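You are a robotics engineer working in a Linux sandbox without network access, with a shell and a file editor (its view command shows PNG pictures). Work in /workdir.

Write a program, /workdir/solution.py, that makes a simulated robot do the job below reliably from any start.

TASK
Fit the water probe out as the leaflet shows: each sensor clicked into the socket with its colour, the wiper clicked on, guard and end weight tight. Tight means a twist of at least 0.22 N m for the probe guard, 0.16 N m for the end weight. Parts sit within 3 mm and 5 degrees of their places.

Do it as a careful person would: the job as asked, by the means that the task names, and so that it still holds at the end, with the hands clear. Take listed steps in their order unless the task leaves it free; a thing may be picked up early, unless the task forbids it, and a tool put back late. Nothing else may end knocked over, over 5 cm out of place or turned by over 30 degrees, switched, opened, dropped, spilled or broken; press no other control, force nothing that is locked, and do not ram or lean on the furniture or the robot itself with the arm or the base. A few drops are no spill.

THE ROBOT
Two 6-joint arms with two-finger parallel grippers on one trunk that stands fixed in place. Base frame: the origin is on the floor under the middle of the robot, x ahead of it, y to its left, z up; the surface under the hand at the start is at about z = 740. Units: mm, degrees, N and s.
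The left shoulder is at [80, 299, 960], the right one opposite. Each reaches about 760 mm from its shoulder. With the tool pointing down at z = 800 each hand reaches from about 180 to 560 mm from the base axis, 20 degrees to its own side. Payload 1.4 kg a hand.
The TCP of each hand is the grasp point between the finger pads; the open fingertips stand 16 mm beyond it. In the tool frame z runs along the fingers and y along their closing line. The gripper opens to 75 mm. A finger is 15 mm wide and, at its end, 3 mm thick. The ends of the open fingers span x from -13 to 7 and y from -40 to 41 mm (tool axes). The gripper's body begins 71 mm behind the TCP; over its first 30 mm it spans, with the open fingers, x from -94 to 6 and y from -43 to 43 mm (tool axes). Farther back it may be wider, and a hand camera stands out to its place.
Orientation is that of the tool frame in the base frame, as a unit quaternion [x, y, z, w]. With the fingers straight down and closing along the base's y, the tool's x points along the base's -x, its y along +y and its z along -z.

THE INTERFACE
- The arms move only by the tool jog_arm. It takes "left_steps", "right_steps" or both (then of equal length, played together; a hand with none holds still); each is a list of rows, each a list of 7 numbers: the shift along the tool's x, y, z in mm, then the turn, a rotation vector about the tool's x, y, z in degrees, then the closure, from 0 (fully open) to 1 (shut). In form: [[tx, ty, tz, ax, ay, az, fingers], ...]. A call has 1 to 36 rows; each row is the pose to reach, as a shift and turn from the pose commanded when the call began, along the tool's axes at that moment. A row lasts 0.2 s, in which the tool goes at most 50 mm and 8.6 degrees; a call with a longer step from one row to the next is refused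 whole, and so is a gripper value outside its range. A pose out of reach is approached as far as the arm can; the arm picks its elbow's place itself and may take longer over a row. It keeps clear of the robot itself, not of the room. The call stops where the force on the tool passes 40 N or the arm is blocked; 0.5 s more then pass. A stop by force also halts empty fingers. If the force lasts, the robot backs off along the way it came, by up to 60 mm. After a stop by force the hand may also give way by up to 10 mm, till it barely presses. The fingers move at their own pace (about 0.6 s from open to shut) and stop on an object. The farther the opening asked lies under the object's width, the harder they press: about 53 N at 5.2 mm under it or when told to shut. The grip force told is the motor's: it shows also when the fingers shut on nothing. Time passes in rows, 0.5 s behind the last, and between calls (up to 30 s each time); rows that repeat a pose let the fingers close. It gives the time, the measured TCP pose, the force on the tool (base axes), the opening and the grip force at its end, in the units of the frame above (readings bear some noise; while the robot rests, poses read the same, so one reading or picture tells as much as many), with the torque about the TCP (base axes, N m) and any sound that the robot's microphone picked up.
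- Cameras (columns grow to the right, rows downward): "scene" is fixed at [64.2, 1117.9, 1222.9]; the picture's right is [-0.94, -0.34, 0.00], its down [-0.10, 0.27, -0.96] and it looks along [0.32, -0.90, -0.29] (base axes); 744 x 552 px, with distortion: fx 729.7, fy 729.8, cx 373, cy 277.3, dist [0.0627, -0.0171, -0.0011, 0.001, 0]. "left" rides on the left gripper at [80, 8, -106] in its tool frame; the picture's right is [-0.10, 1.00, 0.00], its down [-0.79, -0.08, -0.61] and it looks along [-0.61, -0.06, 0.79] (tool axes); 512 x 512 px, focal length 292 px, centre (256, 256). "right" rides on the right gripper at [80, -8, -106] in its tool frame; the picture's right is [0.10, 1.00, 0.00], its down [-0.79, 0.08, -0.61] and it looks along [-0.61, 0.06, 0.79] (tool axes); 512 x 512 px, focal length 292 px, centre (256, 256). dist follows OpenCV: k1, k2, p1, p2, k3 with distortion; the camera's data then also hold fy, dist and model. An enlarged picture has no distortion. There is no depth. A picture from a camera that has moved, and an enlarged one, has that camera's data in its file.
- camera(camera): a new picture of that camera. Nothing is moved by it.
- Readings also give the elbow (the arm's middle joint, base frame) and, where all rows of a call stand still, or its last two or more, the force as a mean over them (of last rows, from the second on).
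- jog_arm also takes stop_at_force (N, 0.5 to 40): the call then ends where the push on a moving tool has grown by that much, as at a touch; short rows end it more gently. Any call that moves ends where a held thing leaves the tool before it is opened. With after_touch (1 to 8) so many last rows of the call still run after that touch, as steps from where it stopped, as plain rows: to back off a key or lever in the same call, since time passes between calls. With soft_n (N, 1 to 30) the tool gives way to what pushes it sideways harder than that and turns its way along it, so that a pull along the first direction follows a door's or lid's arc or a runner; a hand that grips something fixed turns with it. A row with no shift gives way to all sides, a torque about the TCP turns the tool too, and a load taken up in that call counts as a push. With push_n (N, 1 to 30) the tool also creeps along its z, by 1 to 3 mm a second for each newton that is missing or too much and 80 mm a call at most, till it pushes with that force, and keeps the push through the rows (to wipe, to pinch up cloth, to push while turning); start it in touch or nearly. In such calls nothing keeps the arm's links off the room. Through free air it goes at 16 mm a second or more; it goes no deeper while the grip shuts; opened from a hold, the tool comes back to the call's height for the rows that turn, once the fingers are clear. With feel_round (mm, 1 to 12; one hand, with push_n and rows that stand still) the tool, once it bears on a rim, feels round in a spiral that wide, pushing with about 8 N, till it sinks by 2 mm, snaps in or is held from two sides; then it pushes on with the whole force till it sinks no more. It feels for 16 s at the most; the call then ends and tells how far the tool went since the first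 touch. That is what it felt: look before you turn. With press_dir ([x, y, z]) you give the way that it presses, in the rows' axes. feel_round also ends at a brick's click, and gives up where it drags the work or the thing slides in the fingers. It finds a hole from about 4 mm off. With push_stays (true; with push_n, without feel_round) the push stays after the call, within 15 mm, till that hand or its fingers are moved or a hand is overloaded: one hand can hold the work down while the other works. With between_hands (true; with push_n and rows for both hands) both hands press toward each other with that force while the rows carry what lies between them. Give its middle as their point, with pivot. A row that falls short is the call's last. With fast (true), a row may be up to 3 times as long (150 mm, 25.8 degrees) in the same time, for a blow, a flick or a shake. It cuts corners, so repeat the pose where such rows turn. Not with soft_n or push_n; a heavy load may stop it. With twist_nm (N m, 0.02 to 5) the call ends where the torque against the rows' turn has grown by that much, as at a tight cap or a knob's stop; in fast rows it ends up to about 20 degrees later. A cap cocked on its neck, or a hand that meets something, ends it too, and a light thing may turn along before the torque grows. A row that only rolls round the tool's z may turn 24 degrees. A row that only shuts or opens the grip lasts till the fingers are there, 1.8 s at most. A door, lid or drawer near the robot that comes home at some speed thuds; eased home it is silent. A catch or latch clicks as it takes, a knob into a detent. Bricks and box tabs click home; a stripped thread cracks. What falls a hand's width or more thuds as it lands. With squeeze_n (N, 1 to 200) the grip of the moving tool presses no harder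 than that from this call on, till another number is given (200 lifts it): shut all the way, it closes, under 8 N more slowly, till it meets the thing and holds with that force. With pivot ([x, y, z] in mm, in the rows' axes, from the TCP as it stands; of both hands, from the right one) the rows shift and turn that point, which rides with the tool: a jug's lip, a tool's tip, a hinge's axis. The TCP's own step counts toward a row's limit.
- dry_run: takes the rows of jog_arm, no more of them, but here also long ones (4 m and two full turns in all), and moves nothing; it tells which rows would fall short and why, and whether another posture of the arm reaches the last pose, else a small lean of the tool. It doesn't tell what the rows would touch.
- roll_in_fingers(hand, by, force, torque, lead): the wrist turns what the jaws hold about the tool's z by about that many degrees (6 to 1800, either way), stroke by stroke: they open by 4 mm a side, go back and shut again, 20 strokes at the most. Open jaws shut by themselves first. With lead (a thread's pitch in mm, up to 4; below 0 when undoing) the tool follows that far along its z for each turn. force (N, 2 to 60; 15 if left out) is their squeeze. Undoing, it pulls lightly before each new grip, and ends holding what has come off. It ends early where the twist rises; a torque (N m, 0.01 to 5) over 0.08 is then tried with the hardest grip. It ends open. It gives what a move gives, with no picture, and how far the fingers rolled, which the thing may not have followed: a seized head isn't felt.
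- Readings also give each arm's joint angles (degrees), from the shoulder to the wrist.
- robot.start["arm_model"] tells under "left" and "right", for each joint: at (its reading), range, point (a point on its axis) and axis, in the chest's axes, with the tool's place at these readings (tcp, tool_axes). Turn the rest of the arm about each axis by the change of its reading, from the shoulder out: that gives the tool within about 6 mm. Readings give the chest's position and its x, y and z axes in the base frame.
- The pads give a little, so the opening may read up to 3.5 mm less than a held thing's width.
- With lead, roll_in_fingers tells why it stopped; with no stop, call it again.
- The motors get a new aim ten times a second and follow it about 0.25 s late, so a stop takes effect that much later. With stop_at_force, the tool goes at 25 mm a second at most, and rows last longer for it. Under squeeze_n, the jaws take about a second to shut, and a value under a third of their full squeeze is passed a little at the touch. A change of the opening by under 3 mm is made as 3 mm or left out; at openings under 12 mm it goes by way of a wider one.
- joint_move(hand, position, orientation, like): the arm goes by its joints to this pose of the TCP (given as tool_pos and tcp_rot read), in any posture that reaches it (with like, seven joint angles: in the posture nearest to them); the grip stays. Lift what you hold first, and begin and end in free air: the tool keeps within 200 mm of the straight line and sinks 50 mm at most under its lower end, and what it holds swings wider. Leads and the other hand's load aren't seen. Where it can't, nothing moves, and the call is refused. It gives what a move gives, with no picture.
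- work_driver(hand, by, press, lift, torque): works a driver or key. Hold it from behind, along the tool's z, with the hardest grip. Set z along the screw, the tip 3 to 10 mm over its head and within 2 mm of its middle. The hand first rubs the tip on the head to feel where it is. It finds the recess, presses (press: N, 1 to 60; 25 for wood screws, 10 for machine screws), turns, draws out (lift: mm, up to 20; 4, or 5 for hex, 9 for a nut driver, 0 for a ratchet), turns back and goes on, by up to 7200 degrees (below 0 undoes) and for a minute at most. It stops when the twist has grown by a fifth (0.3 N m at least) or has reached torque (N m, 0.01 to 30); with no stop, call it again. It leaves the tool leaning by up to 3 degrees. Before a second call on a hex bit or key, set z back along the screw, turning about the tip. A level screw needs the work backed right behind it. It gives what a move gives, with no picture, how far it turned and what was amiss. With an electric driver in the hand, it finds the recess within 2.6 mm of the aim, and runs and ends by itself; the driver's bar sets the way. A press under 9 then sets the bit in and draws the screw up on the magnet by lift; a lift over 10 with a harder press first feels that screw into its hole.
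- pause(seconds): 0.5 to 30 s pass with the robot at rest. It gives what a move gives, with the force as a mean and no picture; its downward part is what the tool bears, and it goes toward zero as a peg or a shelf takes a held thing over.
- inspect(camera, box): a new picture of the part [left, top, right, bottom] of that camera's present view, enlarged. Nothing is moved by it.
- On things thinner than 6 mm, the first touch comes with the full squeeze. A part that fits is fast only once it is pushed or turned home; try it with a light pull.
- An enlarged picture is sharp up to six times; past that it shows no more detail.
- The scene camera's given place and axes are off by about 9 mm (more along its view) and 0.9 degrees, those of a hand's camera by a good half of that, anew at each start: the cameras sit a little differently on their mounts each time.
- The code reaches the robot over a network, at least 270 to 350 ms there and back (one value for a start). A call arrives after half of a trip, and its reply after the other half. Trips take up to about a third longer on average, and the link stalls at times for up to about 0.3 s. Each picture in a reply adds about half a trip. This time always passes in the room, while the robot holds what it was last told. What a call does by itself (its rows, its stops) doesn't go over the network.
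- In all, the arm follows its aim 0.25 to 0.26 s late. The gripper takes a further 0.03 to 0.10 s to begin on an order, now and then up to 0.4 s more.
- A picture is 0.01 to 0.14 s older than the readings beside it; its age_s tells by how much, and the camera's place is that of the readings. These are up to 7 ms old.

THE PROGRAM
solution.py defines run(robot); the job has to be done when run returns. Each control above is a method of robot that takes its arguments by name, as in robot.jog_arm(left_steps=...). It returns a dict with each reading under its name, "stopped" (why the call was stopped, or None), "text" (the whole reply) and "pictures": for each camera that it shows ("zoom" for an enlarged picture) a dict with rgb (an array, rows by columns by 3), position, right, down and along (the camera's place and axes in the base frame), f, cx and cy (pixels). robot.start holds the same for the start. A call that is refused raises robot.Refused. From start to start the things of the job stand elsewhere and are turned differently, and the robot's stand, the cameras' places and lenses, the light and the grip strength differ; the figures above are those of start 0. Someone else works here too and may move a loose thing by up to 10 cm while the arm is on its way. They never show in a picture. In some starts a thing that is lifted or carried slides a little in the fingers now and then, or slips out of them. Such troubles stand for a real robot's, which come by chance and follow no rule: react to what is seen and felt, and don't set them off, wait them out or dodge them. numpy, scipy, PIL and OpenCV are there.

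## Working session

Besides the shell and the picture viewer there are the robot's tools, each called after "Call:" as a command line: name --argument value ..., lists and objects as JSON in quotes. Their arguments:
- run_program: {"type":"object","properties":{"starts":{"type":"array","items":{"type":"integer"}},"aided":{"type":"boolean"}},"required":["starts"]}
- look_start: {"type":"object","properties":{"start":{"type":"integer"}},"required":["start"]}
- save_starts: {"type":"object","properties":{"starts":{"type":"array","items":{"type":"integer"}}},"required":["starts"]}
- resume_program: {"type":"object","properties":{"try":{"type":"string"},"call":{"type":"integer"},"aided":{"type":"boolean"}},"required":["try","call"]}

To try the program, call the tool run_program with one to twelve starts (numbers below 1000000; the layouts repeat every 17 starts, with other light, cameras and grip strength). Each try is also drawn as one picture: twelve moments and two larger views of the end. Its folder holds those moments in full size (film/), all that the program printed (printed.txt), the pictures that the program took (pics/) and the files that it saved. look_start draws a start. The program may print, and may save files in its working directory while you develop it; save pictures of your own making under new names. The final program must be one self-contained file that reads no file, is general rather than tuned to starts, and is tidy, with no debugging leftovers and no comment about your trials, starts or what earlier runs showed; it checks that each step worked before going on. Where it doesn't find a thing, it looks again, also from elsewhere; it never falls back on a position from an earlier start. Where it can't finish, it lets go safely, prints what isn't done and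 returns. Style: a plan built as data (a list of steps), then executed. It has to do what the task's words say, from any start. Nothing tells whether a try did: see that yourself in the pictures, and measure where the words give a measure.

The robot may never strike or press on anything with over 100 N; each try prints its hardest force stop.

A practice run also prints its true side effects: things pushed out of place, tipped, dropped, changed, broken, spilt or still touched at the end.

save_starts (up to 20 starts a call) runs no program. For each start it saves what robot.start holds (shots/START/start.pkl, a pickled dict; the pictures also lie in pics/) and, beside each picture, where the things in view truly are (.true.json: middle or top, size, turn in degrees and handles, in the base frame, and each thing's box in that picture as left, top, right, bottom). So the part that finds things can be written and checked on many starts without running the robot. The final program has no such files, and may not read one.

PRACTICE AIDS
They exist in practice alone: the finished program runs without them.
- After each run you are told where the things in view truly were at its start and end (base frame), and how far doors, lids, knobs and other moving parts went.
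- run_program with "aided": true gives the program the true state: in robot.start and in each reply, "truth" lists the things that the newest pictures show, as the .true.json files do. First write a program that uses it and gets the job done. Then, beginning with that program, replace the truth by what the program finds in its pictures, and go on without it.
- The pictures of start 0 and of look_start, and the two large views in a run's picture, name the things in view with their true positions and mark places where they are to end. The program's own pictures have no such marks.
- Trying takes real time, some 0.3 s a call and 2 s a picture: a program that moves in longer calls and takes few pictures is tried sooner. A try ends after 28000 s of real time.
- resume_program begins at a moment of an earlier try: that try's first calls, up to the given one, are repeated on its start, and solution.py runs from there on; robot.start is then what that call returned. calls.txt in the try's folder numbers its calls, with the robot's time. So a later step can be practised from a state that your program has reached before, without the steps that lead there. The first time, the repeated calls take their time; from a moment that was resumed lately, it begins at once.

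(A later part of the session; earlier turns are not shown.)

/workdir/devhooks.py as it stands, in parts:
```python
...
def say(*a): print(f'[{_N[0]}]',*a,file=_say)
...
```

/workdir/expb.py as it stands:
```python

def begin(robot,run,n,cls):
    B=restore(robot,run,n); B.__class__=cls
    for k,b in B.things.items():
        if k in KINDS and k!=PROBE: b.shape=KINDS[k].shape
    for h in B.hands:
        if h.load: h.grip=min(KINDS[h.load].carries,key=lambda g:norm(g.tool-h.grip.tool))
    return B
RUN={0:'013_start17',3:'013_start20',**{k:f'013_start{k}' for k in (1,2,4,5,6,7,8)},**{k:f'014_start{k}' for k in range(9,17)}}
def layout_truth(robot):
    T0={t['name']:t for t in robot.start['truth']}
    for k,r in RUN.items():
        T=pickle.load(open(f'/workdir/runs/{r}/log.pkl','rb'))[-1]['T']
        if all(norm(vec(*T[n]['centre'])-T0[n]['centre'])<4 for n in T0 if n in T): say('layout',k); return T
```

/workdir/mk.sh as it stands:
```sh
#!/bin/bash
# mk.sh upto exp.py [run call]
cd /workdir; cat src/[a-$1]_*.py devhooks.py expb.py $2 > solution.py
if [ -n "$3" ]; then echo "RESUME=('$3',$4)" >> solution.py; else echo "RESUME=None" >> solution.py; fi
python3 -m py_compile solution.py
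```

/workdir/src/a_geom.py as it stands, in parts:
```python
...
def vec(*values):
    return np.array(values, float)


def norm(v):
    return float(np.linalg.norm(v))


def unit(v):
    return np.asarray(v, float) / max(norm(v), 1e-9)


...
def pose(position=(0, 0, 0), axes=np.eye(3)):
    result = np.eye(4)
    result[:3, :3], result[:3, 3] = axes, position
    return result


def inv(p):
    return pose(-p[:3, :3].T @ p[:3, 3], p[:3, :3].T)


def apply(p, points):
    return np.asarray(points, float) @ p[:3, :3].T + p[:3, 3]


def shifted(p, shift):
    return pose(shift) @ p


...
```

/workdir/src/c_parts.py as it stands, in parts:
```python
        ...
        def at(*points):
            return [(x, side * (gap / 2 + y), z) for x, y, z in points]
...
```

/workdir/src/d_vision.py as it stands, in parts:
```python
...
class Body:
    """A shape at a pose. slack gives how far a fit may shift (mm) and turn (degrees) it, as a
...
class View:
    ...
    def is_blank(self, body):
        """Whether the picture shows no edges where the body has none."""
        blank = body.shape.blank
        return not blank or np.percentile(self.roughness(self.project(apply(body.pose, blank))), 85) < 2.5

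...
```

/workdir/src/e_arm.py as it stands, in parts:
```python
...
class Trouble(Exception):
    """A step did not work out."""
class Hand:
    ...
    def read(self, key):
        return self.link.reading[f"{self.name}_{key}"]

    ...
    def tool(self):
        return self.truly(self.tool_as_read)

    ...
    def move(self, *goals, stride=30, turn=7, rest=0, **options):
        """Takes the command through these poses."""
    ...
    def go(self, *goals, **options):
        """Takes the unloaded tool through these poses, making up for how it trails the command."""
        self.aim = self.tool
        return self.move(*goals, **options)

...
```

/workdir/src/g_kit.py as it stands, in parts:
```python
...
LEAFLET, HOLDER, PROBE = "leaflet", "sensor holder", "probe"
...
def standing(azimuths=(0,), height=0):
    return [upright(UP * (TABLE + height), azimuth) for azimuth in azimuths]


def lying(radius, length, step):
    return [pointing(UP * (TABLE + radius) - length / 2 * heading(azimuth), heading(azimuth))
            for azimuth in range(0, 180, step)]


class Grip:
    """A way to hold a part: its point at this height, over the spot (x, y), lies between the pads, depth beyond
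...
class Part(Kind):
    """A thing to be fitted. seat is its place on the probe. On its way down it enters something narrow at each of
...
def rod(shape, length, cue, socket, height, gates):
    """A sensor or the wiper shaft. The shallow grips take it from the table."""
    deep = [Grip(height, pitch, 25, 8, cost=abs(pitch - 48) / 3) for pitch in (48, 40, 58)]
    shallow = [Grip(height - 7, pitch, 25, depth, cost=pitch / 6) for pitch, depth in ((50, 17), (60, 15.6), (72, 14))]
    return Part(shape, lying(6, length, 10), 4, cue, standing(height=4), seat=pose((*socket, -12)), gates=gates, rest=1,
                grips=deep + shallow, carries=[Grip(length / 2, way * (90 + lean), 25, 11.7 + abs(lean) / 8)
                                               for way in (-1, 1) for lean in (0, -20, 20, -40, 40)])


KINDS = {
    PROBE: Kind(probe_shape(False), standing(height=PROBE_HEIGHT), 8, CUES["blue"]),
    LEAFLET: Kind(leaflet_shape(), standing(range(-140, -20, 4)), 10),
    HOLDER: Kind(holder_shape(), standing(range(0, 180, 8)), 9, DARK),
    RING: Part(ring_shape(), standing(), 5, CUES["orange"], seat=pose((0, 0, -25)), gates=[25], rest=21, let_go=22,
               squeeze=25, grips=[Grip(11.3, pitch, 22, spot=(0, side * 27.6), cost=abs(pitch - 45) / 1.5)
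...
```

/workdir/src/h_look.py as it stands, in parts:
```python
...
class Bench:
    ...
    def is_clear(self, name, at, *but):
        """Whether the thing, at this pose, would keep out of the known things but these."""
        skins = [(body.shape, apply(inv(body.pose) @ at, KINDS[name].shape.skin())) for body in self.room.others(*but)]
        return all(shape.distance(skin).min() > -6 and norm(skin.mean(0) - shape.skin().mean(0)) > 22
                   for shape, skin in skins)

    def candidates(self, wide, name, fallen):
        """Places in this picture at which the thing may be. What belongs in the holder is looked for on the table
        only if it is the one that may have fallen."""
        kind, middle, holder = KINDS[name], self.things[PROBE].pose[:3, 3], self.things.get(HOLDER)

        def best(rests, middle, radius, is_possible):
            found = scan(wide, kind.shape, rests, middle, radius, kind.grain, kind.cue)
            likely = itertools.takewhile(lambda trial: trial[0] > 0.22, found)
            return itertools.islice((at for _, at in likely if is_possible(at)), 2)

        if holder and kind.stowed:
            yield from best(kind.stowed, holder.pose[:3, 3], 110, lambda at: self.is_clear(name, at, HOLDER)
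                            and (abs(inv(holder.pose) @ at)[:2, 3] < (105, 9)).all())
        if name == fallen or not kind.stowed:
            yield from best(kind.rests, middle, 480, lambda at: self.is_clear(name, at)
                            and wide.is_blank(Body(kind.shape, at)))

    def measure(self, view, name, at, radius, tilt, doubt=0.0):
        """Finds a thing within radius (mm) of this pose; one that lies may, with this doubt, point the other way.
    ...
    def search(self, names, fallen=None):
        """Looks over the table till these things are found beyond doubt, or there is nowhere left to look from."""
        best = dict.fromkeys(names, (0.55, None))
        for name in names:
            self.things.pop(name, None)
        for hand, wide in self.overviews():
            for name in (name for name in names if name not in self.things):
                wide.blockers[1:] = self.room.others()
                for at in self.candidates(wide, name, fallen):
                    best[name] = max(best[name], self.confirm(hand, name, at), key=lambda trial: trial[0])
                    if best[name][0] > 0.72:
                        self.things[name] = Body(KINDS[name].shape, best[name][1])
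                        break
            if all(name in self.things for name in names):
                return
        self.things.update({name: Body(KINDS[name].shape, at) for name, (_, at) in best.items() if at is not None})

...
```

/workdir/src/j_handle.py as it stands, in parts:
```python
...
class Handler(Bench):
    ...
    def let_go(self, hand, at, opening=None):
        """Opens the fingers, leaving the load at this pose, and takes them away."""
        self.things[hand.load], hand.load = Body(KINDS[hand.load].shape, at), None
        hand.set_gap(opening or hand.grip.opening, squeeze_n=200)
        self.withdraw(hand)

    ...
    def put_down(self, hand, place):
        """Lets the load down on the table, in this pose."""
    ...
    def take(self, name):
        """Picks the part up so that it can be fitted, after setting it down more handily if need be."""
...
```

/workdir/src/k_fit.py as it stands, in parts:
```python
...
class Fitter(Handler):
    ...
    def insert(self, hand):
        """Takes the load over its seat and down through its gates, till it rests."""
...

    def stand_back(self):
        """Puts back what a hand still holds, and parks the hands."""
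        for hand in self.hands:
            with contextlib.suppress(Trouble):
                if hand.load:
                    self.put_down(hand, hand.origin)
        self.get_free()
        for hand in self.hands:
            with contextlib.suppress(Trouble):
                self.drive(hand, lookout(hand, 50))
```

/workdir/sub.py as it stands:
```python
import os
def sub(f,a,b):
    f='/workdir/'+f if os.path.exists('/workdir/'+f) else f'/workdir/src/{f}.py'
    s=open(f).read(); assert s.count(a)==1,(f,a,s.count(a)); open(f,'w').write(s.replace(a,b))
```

```bash
cd /workdir && cat > st_ring.py <<'E'
import glob,re,sys
for f in sorted(sum((glob.glob(f'runs/{p}*/say.txt') for p in sys.argv[1:]),[])):
    L=open(f).read().split('\n'); out=[]; on=False
    for l in L:
        if 'STEP' in l:
            if on and 'bumper' not in l: break
            on='bumper' in l
        if not on: continue
        if 'choice' in l: out.append(l.split('ring ')[1][:9])
        if 'gripped' in l: out.append(l.split('gripped')[1]); first=True
        if 'load bumper' in l and first: out.append(re.findall(r'\[[^\]]*\]',l)[1]); first=False
        if 'lowered' in l: nxt=l.split()[3]; out.append('r'+nxt)
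        if ' rel ' in l and out[-1][0]=='r' and out[-1][1]!='i': v=re.findall(r'\[([^\]]*)\]',l)[1].split(); out.append(f'({v[0]},{v[1]},{v[2]})')
    print(f[5:16],' '.join(out)[:170])
E
python3 st_ring.py 045 049 051 052 055
```

```text
045_start19 
049_start20 right 0 1  2.9 [0.11 0.78 0.27] [0.61 0.36 0.01] r0 (0.2,-0.7,20.7)
049_start22 right 0 1  3.1 [-0.6   0.38  0.31] [-1.18 -0.71  0.71] r0 (0.7,0.,20.2)
049_start23 left 1 19  4.2 [-1.51 -0.72 -0.08] [-1.05  0.22 -1.67] r0 (-0.4,0.2,20.4)
049_start31 left 1 19  4.5 [ 0.28 -0.04  0.49] [-0.54  0.02 -0.93] r0 (-1.2,-0.8,21.6)
051_start23 left 1 19  4.5 [-0.19 -0.23 -0.24] [-1.02  0.33 -1.56] r0 (-0.3,-0.,21.7)
051_start24 right 1 1  4.5 [-0.59  0.43  1.07] [-1.26  0.04  0.17] r0 (-0.1,-1.,21.3)
051_start25 right 0 1  2.9 [-0.88 -0.23 -0.09] [-0.56 -1.51 -0.85] r0 (1.1,-1.2,25.3) r2 (1.7,-2.2,25.) r3.5 (0.6,-0.9,20.4)
051_start26 left 0 19  2.8 [-0.78 -0.7   0.5 ] [-0.91 -0.78 -0.16] r0 (-0.9,-0.7,23.2) r2 (-0.3,0.4,21.)
051_start27 left 0 19  4.5 [0.59 0.25 0.27] [-0.87 -0.08 -1.48] r0 (-0.5,-0.7,23.) r2 (0.4,0.,22.7)
051_start31 left 1 6   3.3 [-0.4   0.5  -0.14] [-1.53  0.33  0.7 ] left 0 19  3.3 [-0.65 -0.37  0.37] [ 1.28 -0.62 -1.29] r0 (0.2,0.2,20.6)
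052_start18 right 1 1  2.9 [-1.61  0.53  0.24] [ 0.76 -0.59 -0.18] r0 (-0.5,-0.5,19.4)
052_start19 right 1 1  4.0 [0.84 0.16 0.43] [0.51 0.12 0.4 ] r0 (0.3,-0.7,20.6)
052_start28 left 5 15  5.0 [-0.03 -0.3   0.29] [-2.65 -0.83 -2.39] r0 (-0.7,-1.5,24.3) r2 (-0.1,-0.8,24.1) r3.5 (0.,-0.6,24.1) r5 (0.4,-0.5,24.2) r6.5 (6.1,10.5,25.9) r0 (-1.2,-0.1,2
052_start29 right 0 1  4.4 [0.41 0.72 0.76] [-0.09 -0.15 -0.32] r0 (-0.1,-0.7,21.5)
052_start30 right 0 1  3.0 [0.56 0.19 0.13] [0.66 0.32 0.27] r0 (0.2,-0.3,20.8)
052_start32 right 0 1  4.1 [0.03 0.6  0.23] [ 1.23 -0.23 -1.9 ] r0 (0.2,-0.2,21.2)
052_start33 right 0 1  3.5 [2.53 0.48 0.44] [-0.06  0.08 -0.85] r0 (-0.3,-0.4,23.6) r2 (-0.2,-0.5,23.8) r3.5 (-0.2,-0.6,23.8) r5 (-0.3,-0.5,23.6) r6.5 (-7.8,11.4,27.1) r0 (0.1,-0.1,2
055_start28 left 5 15  5.2 [ 2.52 -0.07  1.11] [-0.08  1.31 -2.65] r0 (-1.4,-1.3,24.8) r2 (-1.4,-1.4,25.2) r3.5 (-0.4,-4.,26.) r5 (-1.4,-2.,25.1) r6.5 (-1.4,-1.9,24.9) r0 (-2.2,-1.3,
055_start33 right 0 1  4.0 [0.09 0.22 0.69] [-0.34 -0.22 -1.4 ] r0 (0.1,-0.7,22.1)
```

```bash
cd /workdir && grep -E '^\[(6[0-7])\]' runs/055_start28/say.txt | cut -c1-150; grep -E '^\[(6[5-9]|70)\]' runs/052_start33/say.txt | cut -c1-150
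```

```text
[60]   l t110.3 [668.73  20.29 773.97] n2 err [ 0.13 -0.19  0.24] [-0.03 -0.22 -0.1 ] F[-11.8, 5.4, 4.0] T[0.03, 0.03, 0.02] gap 22.0/0.2  
[61] look bumper ring 1.0 [686.76 -14.09 740.81] [0.47 1.18 1.01] [-0.13 -0.16 -0.  ] ('T', 686, -13, 740, 112, 0)
[62]   l t112.5 [688.71  15.57 760.62] n3 err [0.71 0.74 0.94] [ 0.04 -0.15  0.01] F[-9.2, 4.2, 1.9] T[-0.07, -0.07, 0.04] gap 22.0/0.0  
[63]   l t113.5 [687.79  14.17 758.29] n1 err [-0.21 -0.66 -1.39] [-0.15  0.24 -0.01] F[-13.3, 6.0, 3.7] T[-0.01, -0.09, -0.05] gap 22.0/0.1  
[64]   l t114.6 [687.61  14.96 757.09] n1 err [-0.39  0.13 -2.58] [-0.07  0.12  0.05] F[3.6, -2.2, -1.1] T[0.06, 0.02, -0.01] gap 22.0/0.1  
[65]   l t117.1 [687.42  14.96 756.99] n2 err [-0.58  0.13 -2.69] [-0.04  0.22 -0.21] F[2.4, -0.6, -0.1] T[0.01, 0.02, 0.01] gap 5.2/24.2 {'squeeze_n'
[65] gripped 5.2 [ 2.52 -0.07  1.11]
[66]   l t118.3 [687.38  15.64 766.79] n2 err [-0.04  0.68 -2.19] [0.12 0.08 0.04] F[1.3, -0.1, -2.3] T[-0.03, -0.04, 0.03] gap 5.2/24.6  
[67]   l t120.0 [687.45  15.2  798.93] n4 err [ 0.03  0.24 -0.06] [ 0.2   0.23 -0.05] F[-0.1, 0.2, -2.7] T[-0.04, -0.04, 0.01] gap 5.2/24.1  
[65] look bumper ring 0.92 [ 602.25 -248.61  738.19] [-0.1   2.67  0.24] [-0.09  0.01  0.01] ('T', 603, -249, 740, 18, 0)
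[66]   r t119.7 [ 600.26 -277.57  758.81] n2 err [ 0.45 -0.6   0.31] [ 0.04 -0.26 -0.22] F[-6.1, -0.8, 2.0] T[-0.05, 0.03, 0.08] gap 22.2/0.0  
[67]   r t120.9 [ 601.46 -277.27  759.1 ] n1 err [ 1.64 -0.3   0.6 ] [ 0.05  0.25 -0.08] F[4.5, 0.6, -1.7] T[0.02, 0.05, -0.05] gap 22.2/0.0  
[68]   r t122.0 [ 599.17 -276.97  757.19] n1 err [-0.65  0.   -1.3 ] [ 0.04  0.36 -0.08] F[3.9, -0.2, 0.3] T[-0.01, 0.08, -0.02] gap 22.2/0.0  
[69]   r t124.5 [ 598.27 -276.76  756.39] n2 err [-1.55  0.21 -2.1 ] [-0.05  0.24 -0.13] F[-1.3, -0.4, -0.2] T[-0.01, 0.0, -0.01] gap 3.5/28.1 {'squee
[69] gripped 3.5 [2.53 0.48 0.44]
[70]   r t125.8 [ 598.97 -277.17  767.92] n2 err [ 0.7  -0.4  -0.47] [-0.  0.  0.] F[2.8, -1.0, -1.7] T[0.0, -0.02, -0.01] gap 3.7/28.4  
```

```bash
cd /workdir && sed -n '/^def scan/,$p' src/d_vision.py && python3 - <<'E'
from sub import sub
sub('j_handle','''        """A short move, repeated for what the joints' friction leaves undone."""
        for _ in range(tries):
            if hand.go(goal, stride=12) or norm(hand.tool[:3, 3] - goal[:3, 3]) < within:
                return
''','''        """A short move. What friction leaves undone is made up for by coming once more from the same side."""
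        run_up = shifted(goal, 8 * unit((hand.tool - goal)[:3, 3]))
        for again in range(tries):
            stopped = hand.go(run_up, run_up, goal, stride=8) if again else hand.go(goal, stride=10)
            say("reach", again, (hand.tool - goal)[:3, 3])  # DEV
            if stopped or norm(hand.tool[:3, 3] - goal[:3, 3]) < within:
                return
''')
sub('g_kit','Grip(11.3, pitch, 22','Grip(11.9, pitch, 22')
sub('k_fit','''            hand = self.take(name)
            self.insert(hand)
            self.let_go(hand, self.things[PROBE].pose @ KINDS[name].seat, 14)
''','''            hand = self.take(name)
            say("engagement", apply(inv(hand.held), FINGERTIP)[2])  # DEV
            if apply(inv(hand.held), FINGERTIP)[2] < 1.2:
                self.put_down(hand, hand.origin)
                raise Trouble(f"the {name} sits too deep in the fingers")
            self.insert(hand)
            self.let_go(hand, self.things[PROBE].pose @ KINDS[name].seat, 14)
''')
sub('k_fit','''HARDEST_PUSH = 56
''','''HARDEST_PUSH = 56
FINGERTIP = vec(6, 0, 16)
''')
sub('l_main','ATTEMPTS = 5','ATTEMPTS = 6')
E
sed -n '/^def line_of/,/^def /p' src/a_geom.py; sed -n '/^def unit/,/^def /p' src/a_geom.py
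```

```text
def scan(view, shape, rests, middle, radius, grain, cue=None):
    """Poses with their scores, the likeliest first, of a shape that lies on the table within radius (mm) of middle,
    in one of the rest poses. With a cue, only the outline of the patches of that colour counts."""
    cell = 12 * grain
    steps = np.arange(-np.ceil(radius / cell - 0.5), np.ceil(radius / cell - 0.5) + 1) * cell
    shifts = np.array([(x, y, 0) for x in range(-6, 6) for y in range(-6, 6)]) * grain
    paint = None if cue is None else cv2.GaussianBlur(view.paint(cue), (0, 0), 0.3 * grain * view.f / 500)
    found = []
    for spot in (vec(middle[0] + x, middle[1] + y, 0) for x in steps for y in steps
                 if np.hypot(x, y) < radius + cell / 2):
        centre = spot + UP * TABLE
        scale = view.f / max(view.depth(centre), 1)
        if view.depth(centre) < 60 or not view.contains(view.project(centre), -cell * scale):
            continue
        for rest in rests:
            at = shifted(rest, spot)
            points, _, normal, cues = view.outline(Body(shape, at), whole=True)
            chosen = np.ones(len(points), bool) if cue is None or cue is DARK else cues @ cue > 0.99
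            if cue is DARK:
                beyond = view.eye + 3 * (points - 3 * normal @ view.pose[:3, :2].T - view.eye)
                chosen &= ~shape.hides(apply(inv(at), view.eye), apply(inv(at), beyond), 0)
            chosen = np.flatnonzero(chosen)[::1 + chosen.sum() // 56]
            if len(chosen) < 8 or len(points) < 0.25 * shape.count():
                continue
            trials = view.project(points[chosen] + shifts[:, None])
            if cue is None:
                values = edge_score(view, trials, normal[None, chosen], cues[chosen], 0.5 * grain * scale)
            else:
                aside = 0.6 * grain * scale * normal[chosen]
                inner = sample(paint, trials + aside) * view.contains(trials)
                if inner.max() < 0.3:
                    break
                values = inner - sample(paint, trials - aside) * view.contains(trials)
            best = values.mean(1).argmax()
            shown = ~view.hidden(points[chosen] + shifts[best])
            found.append((float((values[best] * shown).mean()), shifted(at, shifts[best])))
    tried = []
    for score, at in sorted(found, key=lambda trial: -trial[0]):
        centre = apply(at, shape.skin().mean(0))
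        if all(norm(centre - other) > 4 * grain for other in tried):
            tried.append(centre)
            yield score, at
def line_of(a, b, stride, turn):
    """Poses from a (left out) to b, in steps of no more than stride (mm) and turn (degrees)."""
    shift, rotvec = b[:3, 3] - a[:3, 3], rotvec_of(b @ inv(a))
    count = max(1, int(np.ceil(max(norm(shift) / stride, norm(rotvec) / turn))))
    return [pose(a[:3, 3] + share * shift, rotation(share * rotvec) @ a[:3, :3])
            for share in np.arange(1, count + 1) / count]


def upright(position, azimuth=0):
def unit(v):
    return np.asarray(v, float) / max(norm(v), 1e-9)


def heading(azimuth):
```

```bash
cd /workdir && python3 - <<'E'
from sub import sub
sub('g_kit','''    return Part(shape, lying(6, length, 10), 4, cue, standing(height=4), seat=pose((*socket, -12)), gates=gates, rest=1,
                grips=deep + shallow, carries=[Grip(length / 2, way * (90 + lean), 25, 11.7 + abs(lean) / 8)
                                               for way in (-1, 1) for lean in (0, -20, 20, -40, 40)])
''','''    across = [Grip(length / 2, way * (90 + lean), 25, 11.7 + abs(lean) / 8)
              for way in (-1, 1) for lean in (0, -20, 20, -40, 40)]
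    return Part(shape, lying(6, length, 10) + standing(height=-0.8) + standing(height=25), 4, cue, standing(height=4),
                seat=pose((*socket, -12)), gates=gates, rest=1, grips=deep + shallow, carries=across)
''')
sub('h_look','''        if name == fallen or not kind.stowed:
            yield from best(kind.rests, middle, 480, lambda at: self.is_clear(name, at)
                            and wide.is_blank(Body(kind.shape, at)))
''','''        if name == fallen or not kind.stowed:
            for _, rests in itertools.groupby(kind.rests, lambda at: name == fallen and round(at[2, 3])):
                yield from best(list(rests), middle, 480, lambda at: self.is_clear(name, at)
                                and wide.is_blank(Body(kind.shape, at)))
''')
sub('h_look','''                    if best[name][0] > 0.72:
                        self.things[name] = Body(KINDS[name].shape, best[name][1])
                        break
''','''                    if best[name][0] > 0.72 and name != fallen:
                        break
                if best[name][0] > 0.72 + 0.1 * (name == fallen):
                    self.things[name] = Body(KINDS[name].shape, best[name][1])
''')
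sub('k_fit','''    def stand_back(self):
        """Puts back what a hand still holds, and parks the hands."""
        for hand in self.hands:
            with contextlib.suppress(Trouble):
                if hand.load:
                    self.put_down(hand, hand.origin)
''','''    def stand_back(self):
        """Puts back what a hand still holds, and parks the hands."""
        for hand in 2 * self.hands:
            with contextlib.suppress(Trouble):
                if hand.load:
                    self.put_down(hand, hand.origin)
''')
E
./mk.sh l exp0.py
```

```text
(no output)
```

Call:
run_program --starts '[28,34,35,36,37,38]' --aided true

```text
start 28: the program ran to its end; ended at 1181 s after 709 calls; force stops 0; side effects: none; picture: runs/056_start28/film.png
truly, at the start (base frame, mm): bumper ring middle [686.0, -13.0, 745.0], turned 112.0 degrees; green oxygen sensor middle [550.0, 300.0, 783.0], turned -123.0 degrees; blue acidity sensor middle [530.0, 270.0, 783.0], turned -123.0 degrees; yellow turbidity sensor middle [510.0, 240.0, 783.0], turned -123.0 degrees; red conductivity sensor middle [491.0, 210.0, 783.0], turned -123.0 degrees; wiper shaft middle [471.0, 180.0, 795.0], turned -123.0 degrees; wiper brush middle [445.0, 141.0, 780.0], turned -123.0 degrees; probe guard middle [526.0, -207.0, 769.0], turned 173.0 degrees; end weight middle [420.0, -316.0, 750.0], turned -10.0 degrees; silicone bung middle [520.0, 515.0, 753.0], turned -90.0 degrees; filter funnel middle [590.0, 575.0, 779.0], turned -90.0 degrees; funnel lid middle [585.0, 455.0, 753.0], turned -90.0 degrees; sensor holder middle [498.0, 222.0, 765.0], turned -123.0 degrees; suction flask middle [555.0, 697.0, 795.0], turned -90.0 degrees
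truly, at the end (base frame, mm): bumper ring middle [560.0, -40.0, 830.0], turned 97.0 degrees; green oxygen sensor middle [572.0, -52.0, 877.0], turned -166.0 degrees; blue acidity sensor middle [548.0, -29.0, 877.0], turned -162.0 degrees; yellow turbidity sensor middle [572.0, -29.0, 877.0], turned -178.0 degrees; red conductivity sensor middle [548.0, -52.0, 877.0], turned -124.0 degrees; wiper shaft middle [560.0, -40.0, 889.0], turned -164.0 degrees; wiper brush middle [560.0, -47.0, 931.0], turned -90.0 degrees; probe guard middle [560.0, -40.0, 902.0], turned 152.0 degrees; end weight middle [560.0, -40.0, 971.0], turned 17.0 degrees
Trying again: the probe guard is not where it was.
The probe is fitted out.

start 34: the program ran to its end; ended at 1039 s after 592 calls; force stops 0; side effects: none; picture: runs/056_start34/film.png
truly, at the start (base frame, mm): bumper ring middle [564.0, 150.0, 745.0], turned 98.0 degrees; green oxygen sensor middle [425.0, 318.0, 783.0], turned -117.0 degrees; blue acidity sensor middle [409.0, 286.0, 783.0], turned -117.0 degrees; yellow turbidity sensor middle [392.0, 254.0, 783.0], turned -117.0 degrees; red conductivity sensor middle [376.0, 222.0, 783.0], turned -117.0 degrees; wiper shaft middle [360.0, 190.0, 795.0], turned -117.0 degrees; wiper brush middle [338.0, 148.0, 780.0], turned -117.0 degrees; probe guard middle [497.0, -343.0, 769.0], turned -101.0 degrees; end weight middle [432.0, -19.0, 750.0], turned 49.0 degrees; sensor holder middle [382.0, 234.0, 765.0], turned -117.0 degrees; funnel lid middle [535.0, 505.0, 753.0], turned -90.0 degrees; silicone bung middle [470.0, 565.0, 753.0], turned -90.0 degrees
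truly, at the end (base frame, mm): bumper ring middle [509.0, 10.0, 830.0], turned 76.0 degrees; green oxygen sensor middle [522.0, -2.0, 877.0], turned -141.0 degrees; blue acidity sensor middle [498.0, 21.0, 877.0], turned 172.0 degrees; yellow turbidity sensor middle [522.0, 21.0, 877.0], turned -152.0 degrees; red conductivity sensor middle [498.0, -2.0, 877.0], turned -102.0 degrees; wiper shaft middle [510.0, 10.0, 889.0], turned -168.0 degrees; wiper brush middle [510.0, 3.0, 931.0], turned -92.0 degrees; probe guard middle [510.0, 10.0, 902.0], turned -163.0 degrees; end weight middle [510.0, 10.0, 971.0], turned 59.0 degrees; silicone bung middle [470.0, 565.0, 753.0], turned -90.0 degrees; sensor holder middle [382.0, 234.0, 765.0], turned -117.0 degrees
Trying again: the bumper ring is not where it was.
The probe is fitted out.

start 35: the program ran to its end; ended at 1041 s after 605 calls; force stops 0; side effects: none; picture: runs/056_start35/film.png
truly, at the start (base frame, mm): bumper ring middle [406.0, -75.0, 745.0], turned -94.0 degrees; green oxygen sensor middle [581.0, 258.0, 783.0], turned -111.0 degrees; blue acidity sensor middle [568.0, 225.0, 783.0], turned -111.0 degrees; yellow turbidity sensor middle [555.0, 191.0, 783.0], turned -111.0 degrees; red conductivity sensor middle [542.0, 158.0, 783.0], turned -111.0 degrees; wiper shaft middle [529.0, 124.0, 795.0], turned -111.0 degrees; wiper brush middle [512.0, 81.0, 780.0], turned -111.0 degrees; probe guard middle [328.0, -255.0, 769.0], turned 126.0 degrees; end weight middle [666.0, -392.0, 750.0], turned -179.0 degrees; silicone bung middle [470.0, 465.0, 753.0], turned -90.0 degrees; filter funnel middle [540.0, 525.0, 779.0], turned -90.0 degrees; funnel lid middle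 [535.0, 405.0, 753.0], turned -90.0 degrees; suction flask middle [505.0, 647.0, 795.0], turned -90.0 degrees
truly, at the end (base frame, mm): bumper ring middle [509.0, -90.0, 830.0], turned -110.0 degrees; green oxygen sensor middle [522.0, -102.0, 877.0], turned -145.0 degrees; blue acidity sensor middle [498.0, -79.0, 877.0], turned -148.0 degrees; yellow turbidity sensor middle [522.0, -79.0, 877.0], turned -172.0 degrees; red conductivity sensor middle [498.0, -102.0, 877.0], turned -122.0 degrees; wiper shaft middle [510.0, -90.0, 889.0], turned -153.0 degrees; wiper brush middle [510.0, -97.0, 931.0], turned -91.0 degrees; probe guard middle [510.0, -90.0, 902.0], turned -106.0 degrees; end weight middle [510.0, -90.0, 971.0], turned -145.0 degrees; silicone bung middle [470.0, 465.0, 753.0], turned -90.0 degrees
The probe is fitted out.

start 36: the program ran to its end; ended at 931 s after 563 calls; force stops 0; side effects: none; picture: runs/056_start36/film.png
truly, at the start (base frame, mm): bumper ring middle [405.0, -367.0, 745.0], turned 98.0 degrees; green oxygen sensor middle [593.0, 307.0, 783.0], turned -117.0 degrees; blue acidity sensor middle [577.0, 274.0, 783.0], turned -117.0 degrees; yellow turbidity sensor middle [561.0, 242.0, 783.0], turned -117.0 degrees; red conductivity sensor middle [545.0, 210.0, 783.0], turned -117.0 degrees; wiper shaft middle [529.0, 178.0, 795.0], turned -117.0 degrees; wiper brush middle [508.0, 136.0, 780.0], turned -117.0 degrees; probe guard middle [535.0, -234.0, 769.0], turned -64.0 degrees; end weight middle [439.0, -75.0, 750.0], turned -114.0 degrees; silicone bung middle [520.0, 565.0, 753.0], turned -90.0 degrees; funnel lid middle [585.0, 505.0, 753.0], turned -90.0 degrees; filter funnel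 middle [590.0, 625.0, 779.0], turned -90.0 degrees
truly, at the end (base frame, mm): bumper ring middle [560.0, 9.0, 830.0], turned 134.0 degrees; green oxygen sensor middle [572.0, -2.0, 877.0], turned -143.0 degrees; blue acidity sensor middle [548.0, 21.0, 877.0], turned -153.0 degrees; yellow turbidity sensor middle [572.0, 21.0, 877.0], turned -179.0 degrees; red conductivity sensor middle [548.0, -2.0, 877.0], turned -119.0 degrees; wiper shaft middle [560.0, 10.0, 889.0], turned -133.0 degrees; wiper brush middle [560.0, 3.0, 931.0], turned -91.0 degrees; probe guard middle [560.0, 10.0, 902.0], turned -158.0 degrees; end weight middle [560.0, 10.0, 971.0], turned -97.0 degrees
The probe is fitted out.

start 37: the program ran to its end; ended at 819 s after 556 calls; force stops 0; side effects: none; picture: runs/056_start37/film.png
truly, at the start (base frame, mm): bumper ring middle [357.0, -27.0, 745.0], turned -64.0 degrees; green oxygen sensor middle [531.0, 250.0, 783.0], turned -112.0 degrees; blue acidity sensor middle [517.0, 217.0, 783.0], turned -112.0 degrees; yellow turbidity sensor middle [504.0, 184.0, 783.0], turned -112.0 degrees; red conductivity sensor middle [490.0, 150.0, 783.0], turned -112.0 degrees; wiper shaft middle [477.0, 117.0, 795.0], turned -112.0 degrees; wiper brush middle [460.0, 74.0, 780.0], turned -112.0 degrees; probe guard middle [627.0, -101.0, 769.0], turned 145.0 degrees; end weight middle [450.0, -197.0, 750.0], turned -59.0 degrees; silicone bung middle [470.0, 515.0, 753.0], turned -90.0 degrees; filter funnel middle [540.0, 575.0, 779.0], turned -90.0 degrees; funnel lid middle [535.0, 455.0, 753.0], turned -90.0 degrees; suction flask middle [505.0, 697.0, 795.0], turned -90.0 degrees; sensor holder middle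 [496.0, 163.0, 765.0], turned -112.0 degrees
truly, at the end (base frame, mm): bumper ring middle [510.0, -41.0, 830.0], turned -75.0 degrees; green oxygen sensor middle [522.0, -52.0, 877.0], turned -146.0 degrees; blue acidity sensor middle [498.0, -29.0, 877.0], turned -148.0 degrees; yellow turbidity sensor middle [522.0, -29.0, 877.0], turned -168.0 degrees; red conductivity sensor middle [498.0, -52.0, 877.0], turned -117.0 degrees; wiper shaft middle [510.0, -40.0, 889.0], turned -163.0 degrees; wiper brush middle [510.0, -47.0, 931.0], turned -86.0 degrees; probe guard middle [627.0, -101.0, 769.0], turned 145.0 degrees; end weight middle [450.0, -197.0, 750.0], turned -59.0 degrees; silicone bung middle [470.0, 515.0, 753.0], turned -90.0 degrees
Trying again: the right hand finds no free way.
Trying again: the right hand finds no free way.
Trying again: the right hand finds no free way.
Trying again: the right hand finds no free way.
Trying again: the right hand finds no free way.
Stopped: the right hand finds no free way.
Not done: probe guard, end weight.

start 38: the program ran to its end; ended at 979 s after 603 calls; force stops 0; side effects: none; picture: runs/056_start38/film.png
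truly, at the start (base frame, mm): bumper ring middle [523.0, -282.0, 745.0], turned 63.0 degrees; green oxygen sensor middle [500.0, 262.0, 783.0], turned -103.0 degrees; blue acidity sensor middle [492.0, 227.0, 783.0], turned -103.0 degrees; yellow turbidity sensor middle [484.0, 192.0, 783.0], turned -103.0 degrees; red conductivity sensor middle [476.0, 157.0, 783.0], turned -103.0 degrees; wiper shaft middle [468.0, 122.0, 795.0], turned -103.0 degrees; wiper brush middle [457.0, 76.0, 780.0], turned -103.0 degrees; probe guard middle [540.0, -150.0, 769.0], turned 82.0 degrees; end weight middle [657.0, -3.0, 750.0], turned 26.0 degrees; funnel lid middle [585.0, 555.0, 753.0], turned -90.0 degrees
truly, at the end (base frame, mm): bumper ring middle [560.0, 60.0, 830.0], turned 99.0 degrees; green oxygen sensor middle [572.0, 48.0, 877.0], turned -124.0 degrees; blue acidity sensor middle [548.0, 72.0, 878.0], turned -139.0 degrees; yellow turbidity sensor middle [572.0, 71.0, 877.0], turned -162.0 degrees; red conductivity sensor middle [548.0, 48.0, 877.0], turned -102.0 degrees; wiper shaft middle [560.0, 60.0, 889.0], turned -76.0 degrees; wiper brush middle [560.0, 53.0, 931.0], turned -92.0 degrees; probe guard middle [560.0, 60.0, 902.0], turned -101.0 degrees; end weight middle [560.0, 60.0, 971.0], turned 30.0 degrees
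Trying again: the probe is not to be made out.
The probe is fitted out.
```

```bash
cd /workdir && wc -l src/* && cat mk.sh sy.sh && ls runs | tail -8 && ./sy.sh 056_start37 'STEP|choice|TROUBLE' 220 | tail -50
```

```text
  113 src/a_geom.py
  187 src/b_shapes.py
  111 src/c_parts.py
  278 src/d_vision.py
  250 src/e_arm.py
  102 src/f_room.py
   96 src/g_kit.py
  196 src/h_look.py
  112 src/i_plan.py
  147 src/j_handle.py
  298 src/k_fit.py
   52 src/l_main.py
 1942 total
#!/bin/bash
# mk.sh upto exp.py [run call]
cd /workdir; cat src/[a-$1]_*.py devhooks.py expb.py $2 > solution.py
if [ -n "$3" ]; then echo "RESUME=('$3',$4)" >> solution.py; else echo "RESUME=None" >> solution.py; fi
python3 -m py_compile solution.py
#!/bin/bash
# sy.sh run [pattern]: non-motion lines
grep -v '^\[[0-9]*\]   [lr] t' /workdir/runs/$1/say.txt | grep -E "${2:-.}" | cut -c1-${3:-170}
055_start28
055_start33
056_start28
056_start34
056_start35
056_start36
056_start37
056_start38
[54] STEP bumper ring 33 95.1
[54] choice bumper ring right 0 21 False
[82] STEP green sensor 37 135.5
[82] choice green sensor left 0 32 False
[124] STEP yellow sensor 41 196.9
[124] choice yellow sensor left 0 26 False
[168] STEP red sensor 46 257.7
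[168] choice red sensor left 0 28 False
[207] STEP blue sensor 51 310.5
[207] choice blue sensor left 3 22 False
[243] STEP wiper shaft 55 359.3
[243] choice wiper shaft right 1 23 False
[305] STEP wiper brush 62 444.2
[305] choice wiper brush right 7 22 False
[350] STEP probe guard 67 504.3
[384] choice probe guard right 14 8 True
[384] TROUBLE the right hand finds no free way ('T', 627, -101, 740, 145, 90)
[384] STEP probe guard 72 555.8
[418] choice probe guard right 14 8 True
[418] TROUBLE the right hand finds no free way ('T', 627, -101, 740, 145, 90)
[418] STEP probe guard 76 607.0
[452] choice probe guard right 14 8 True
[452] TROUBLE the right hand finds no free way ('T', 627, -101, 740, 145, 90)
[452] STEP probe guard 80 658.0
[486] choice probe guard right 14 8 True
[486] TROUBLE the right hand finds no free way ('T', 627, -101, 740, 145, 90)
[486] STEP probe guard 85 709.3
[520] choice probe guard right 14 8 True
[520] TROUBLE the right hand finds no free way ('T', 627, -101, 740, 145, 90)
[520] STEP probe guard 90 761.1
[554] choice probe guard right 14 8 True
[554] TROUBLE the right hand finds no free way ('T', 627, -101, 740, 145, 90)
```

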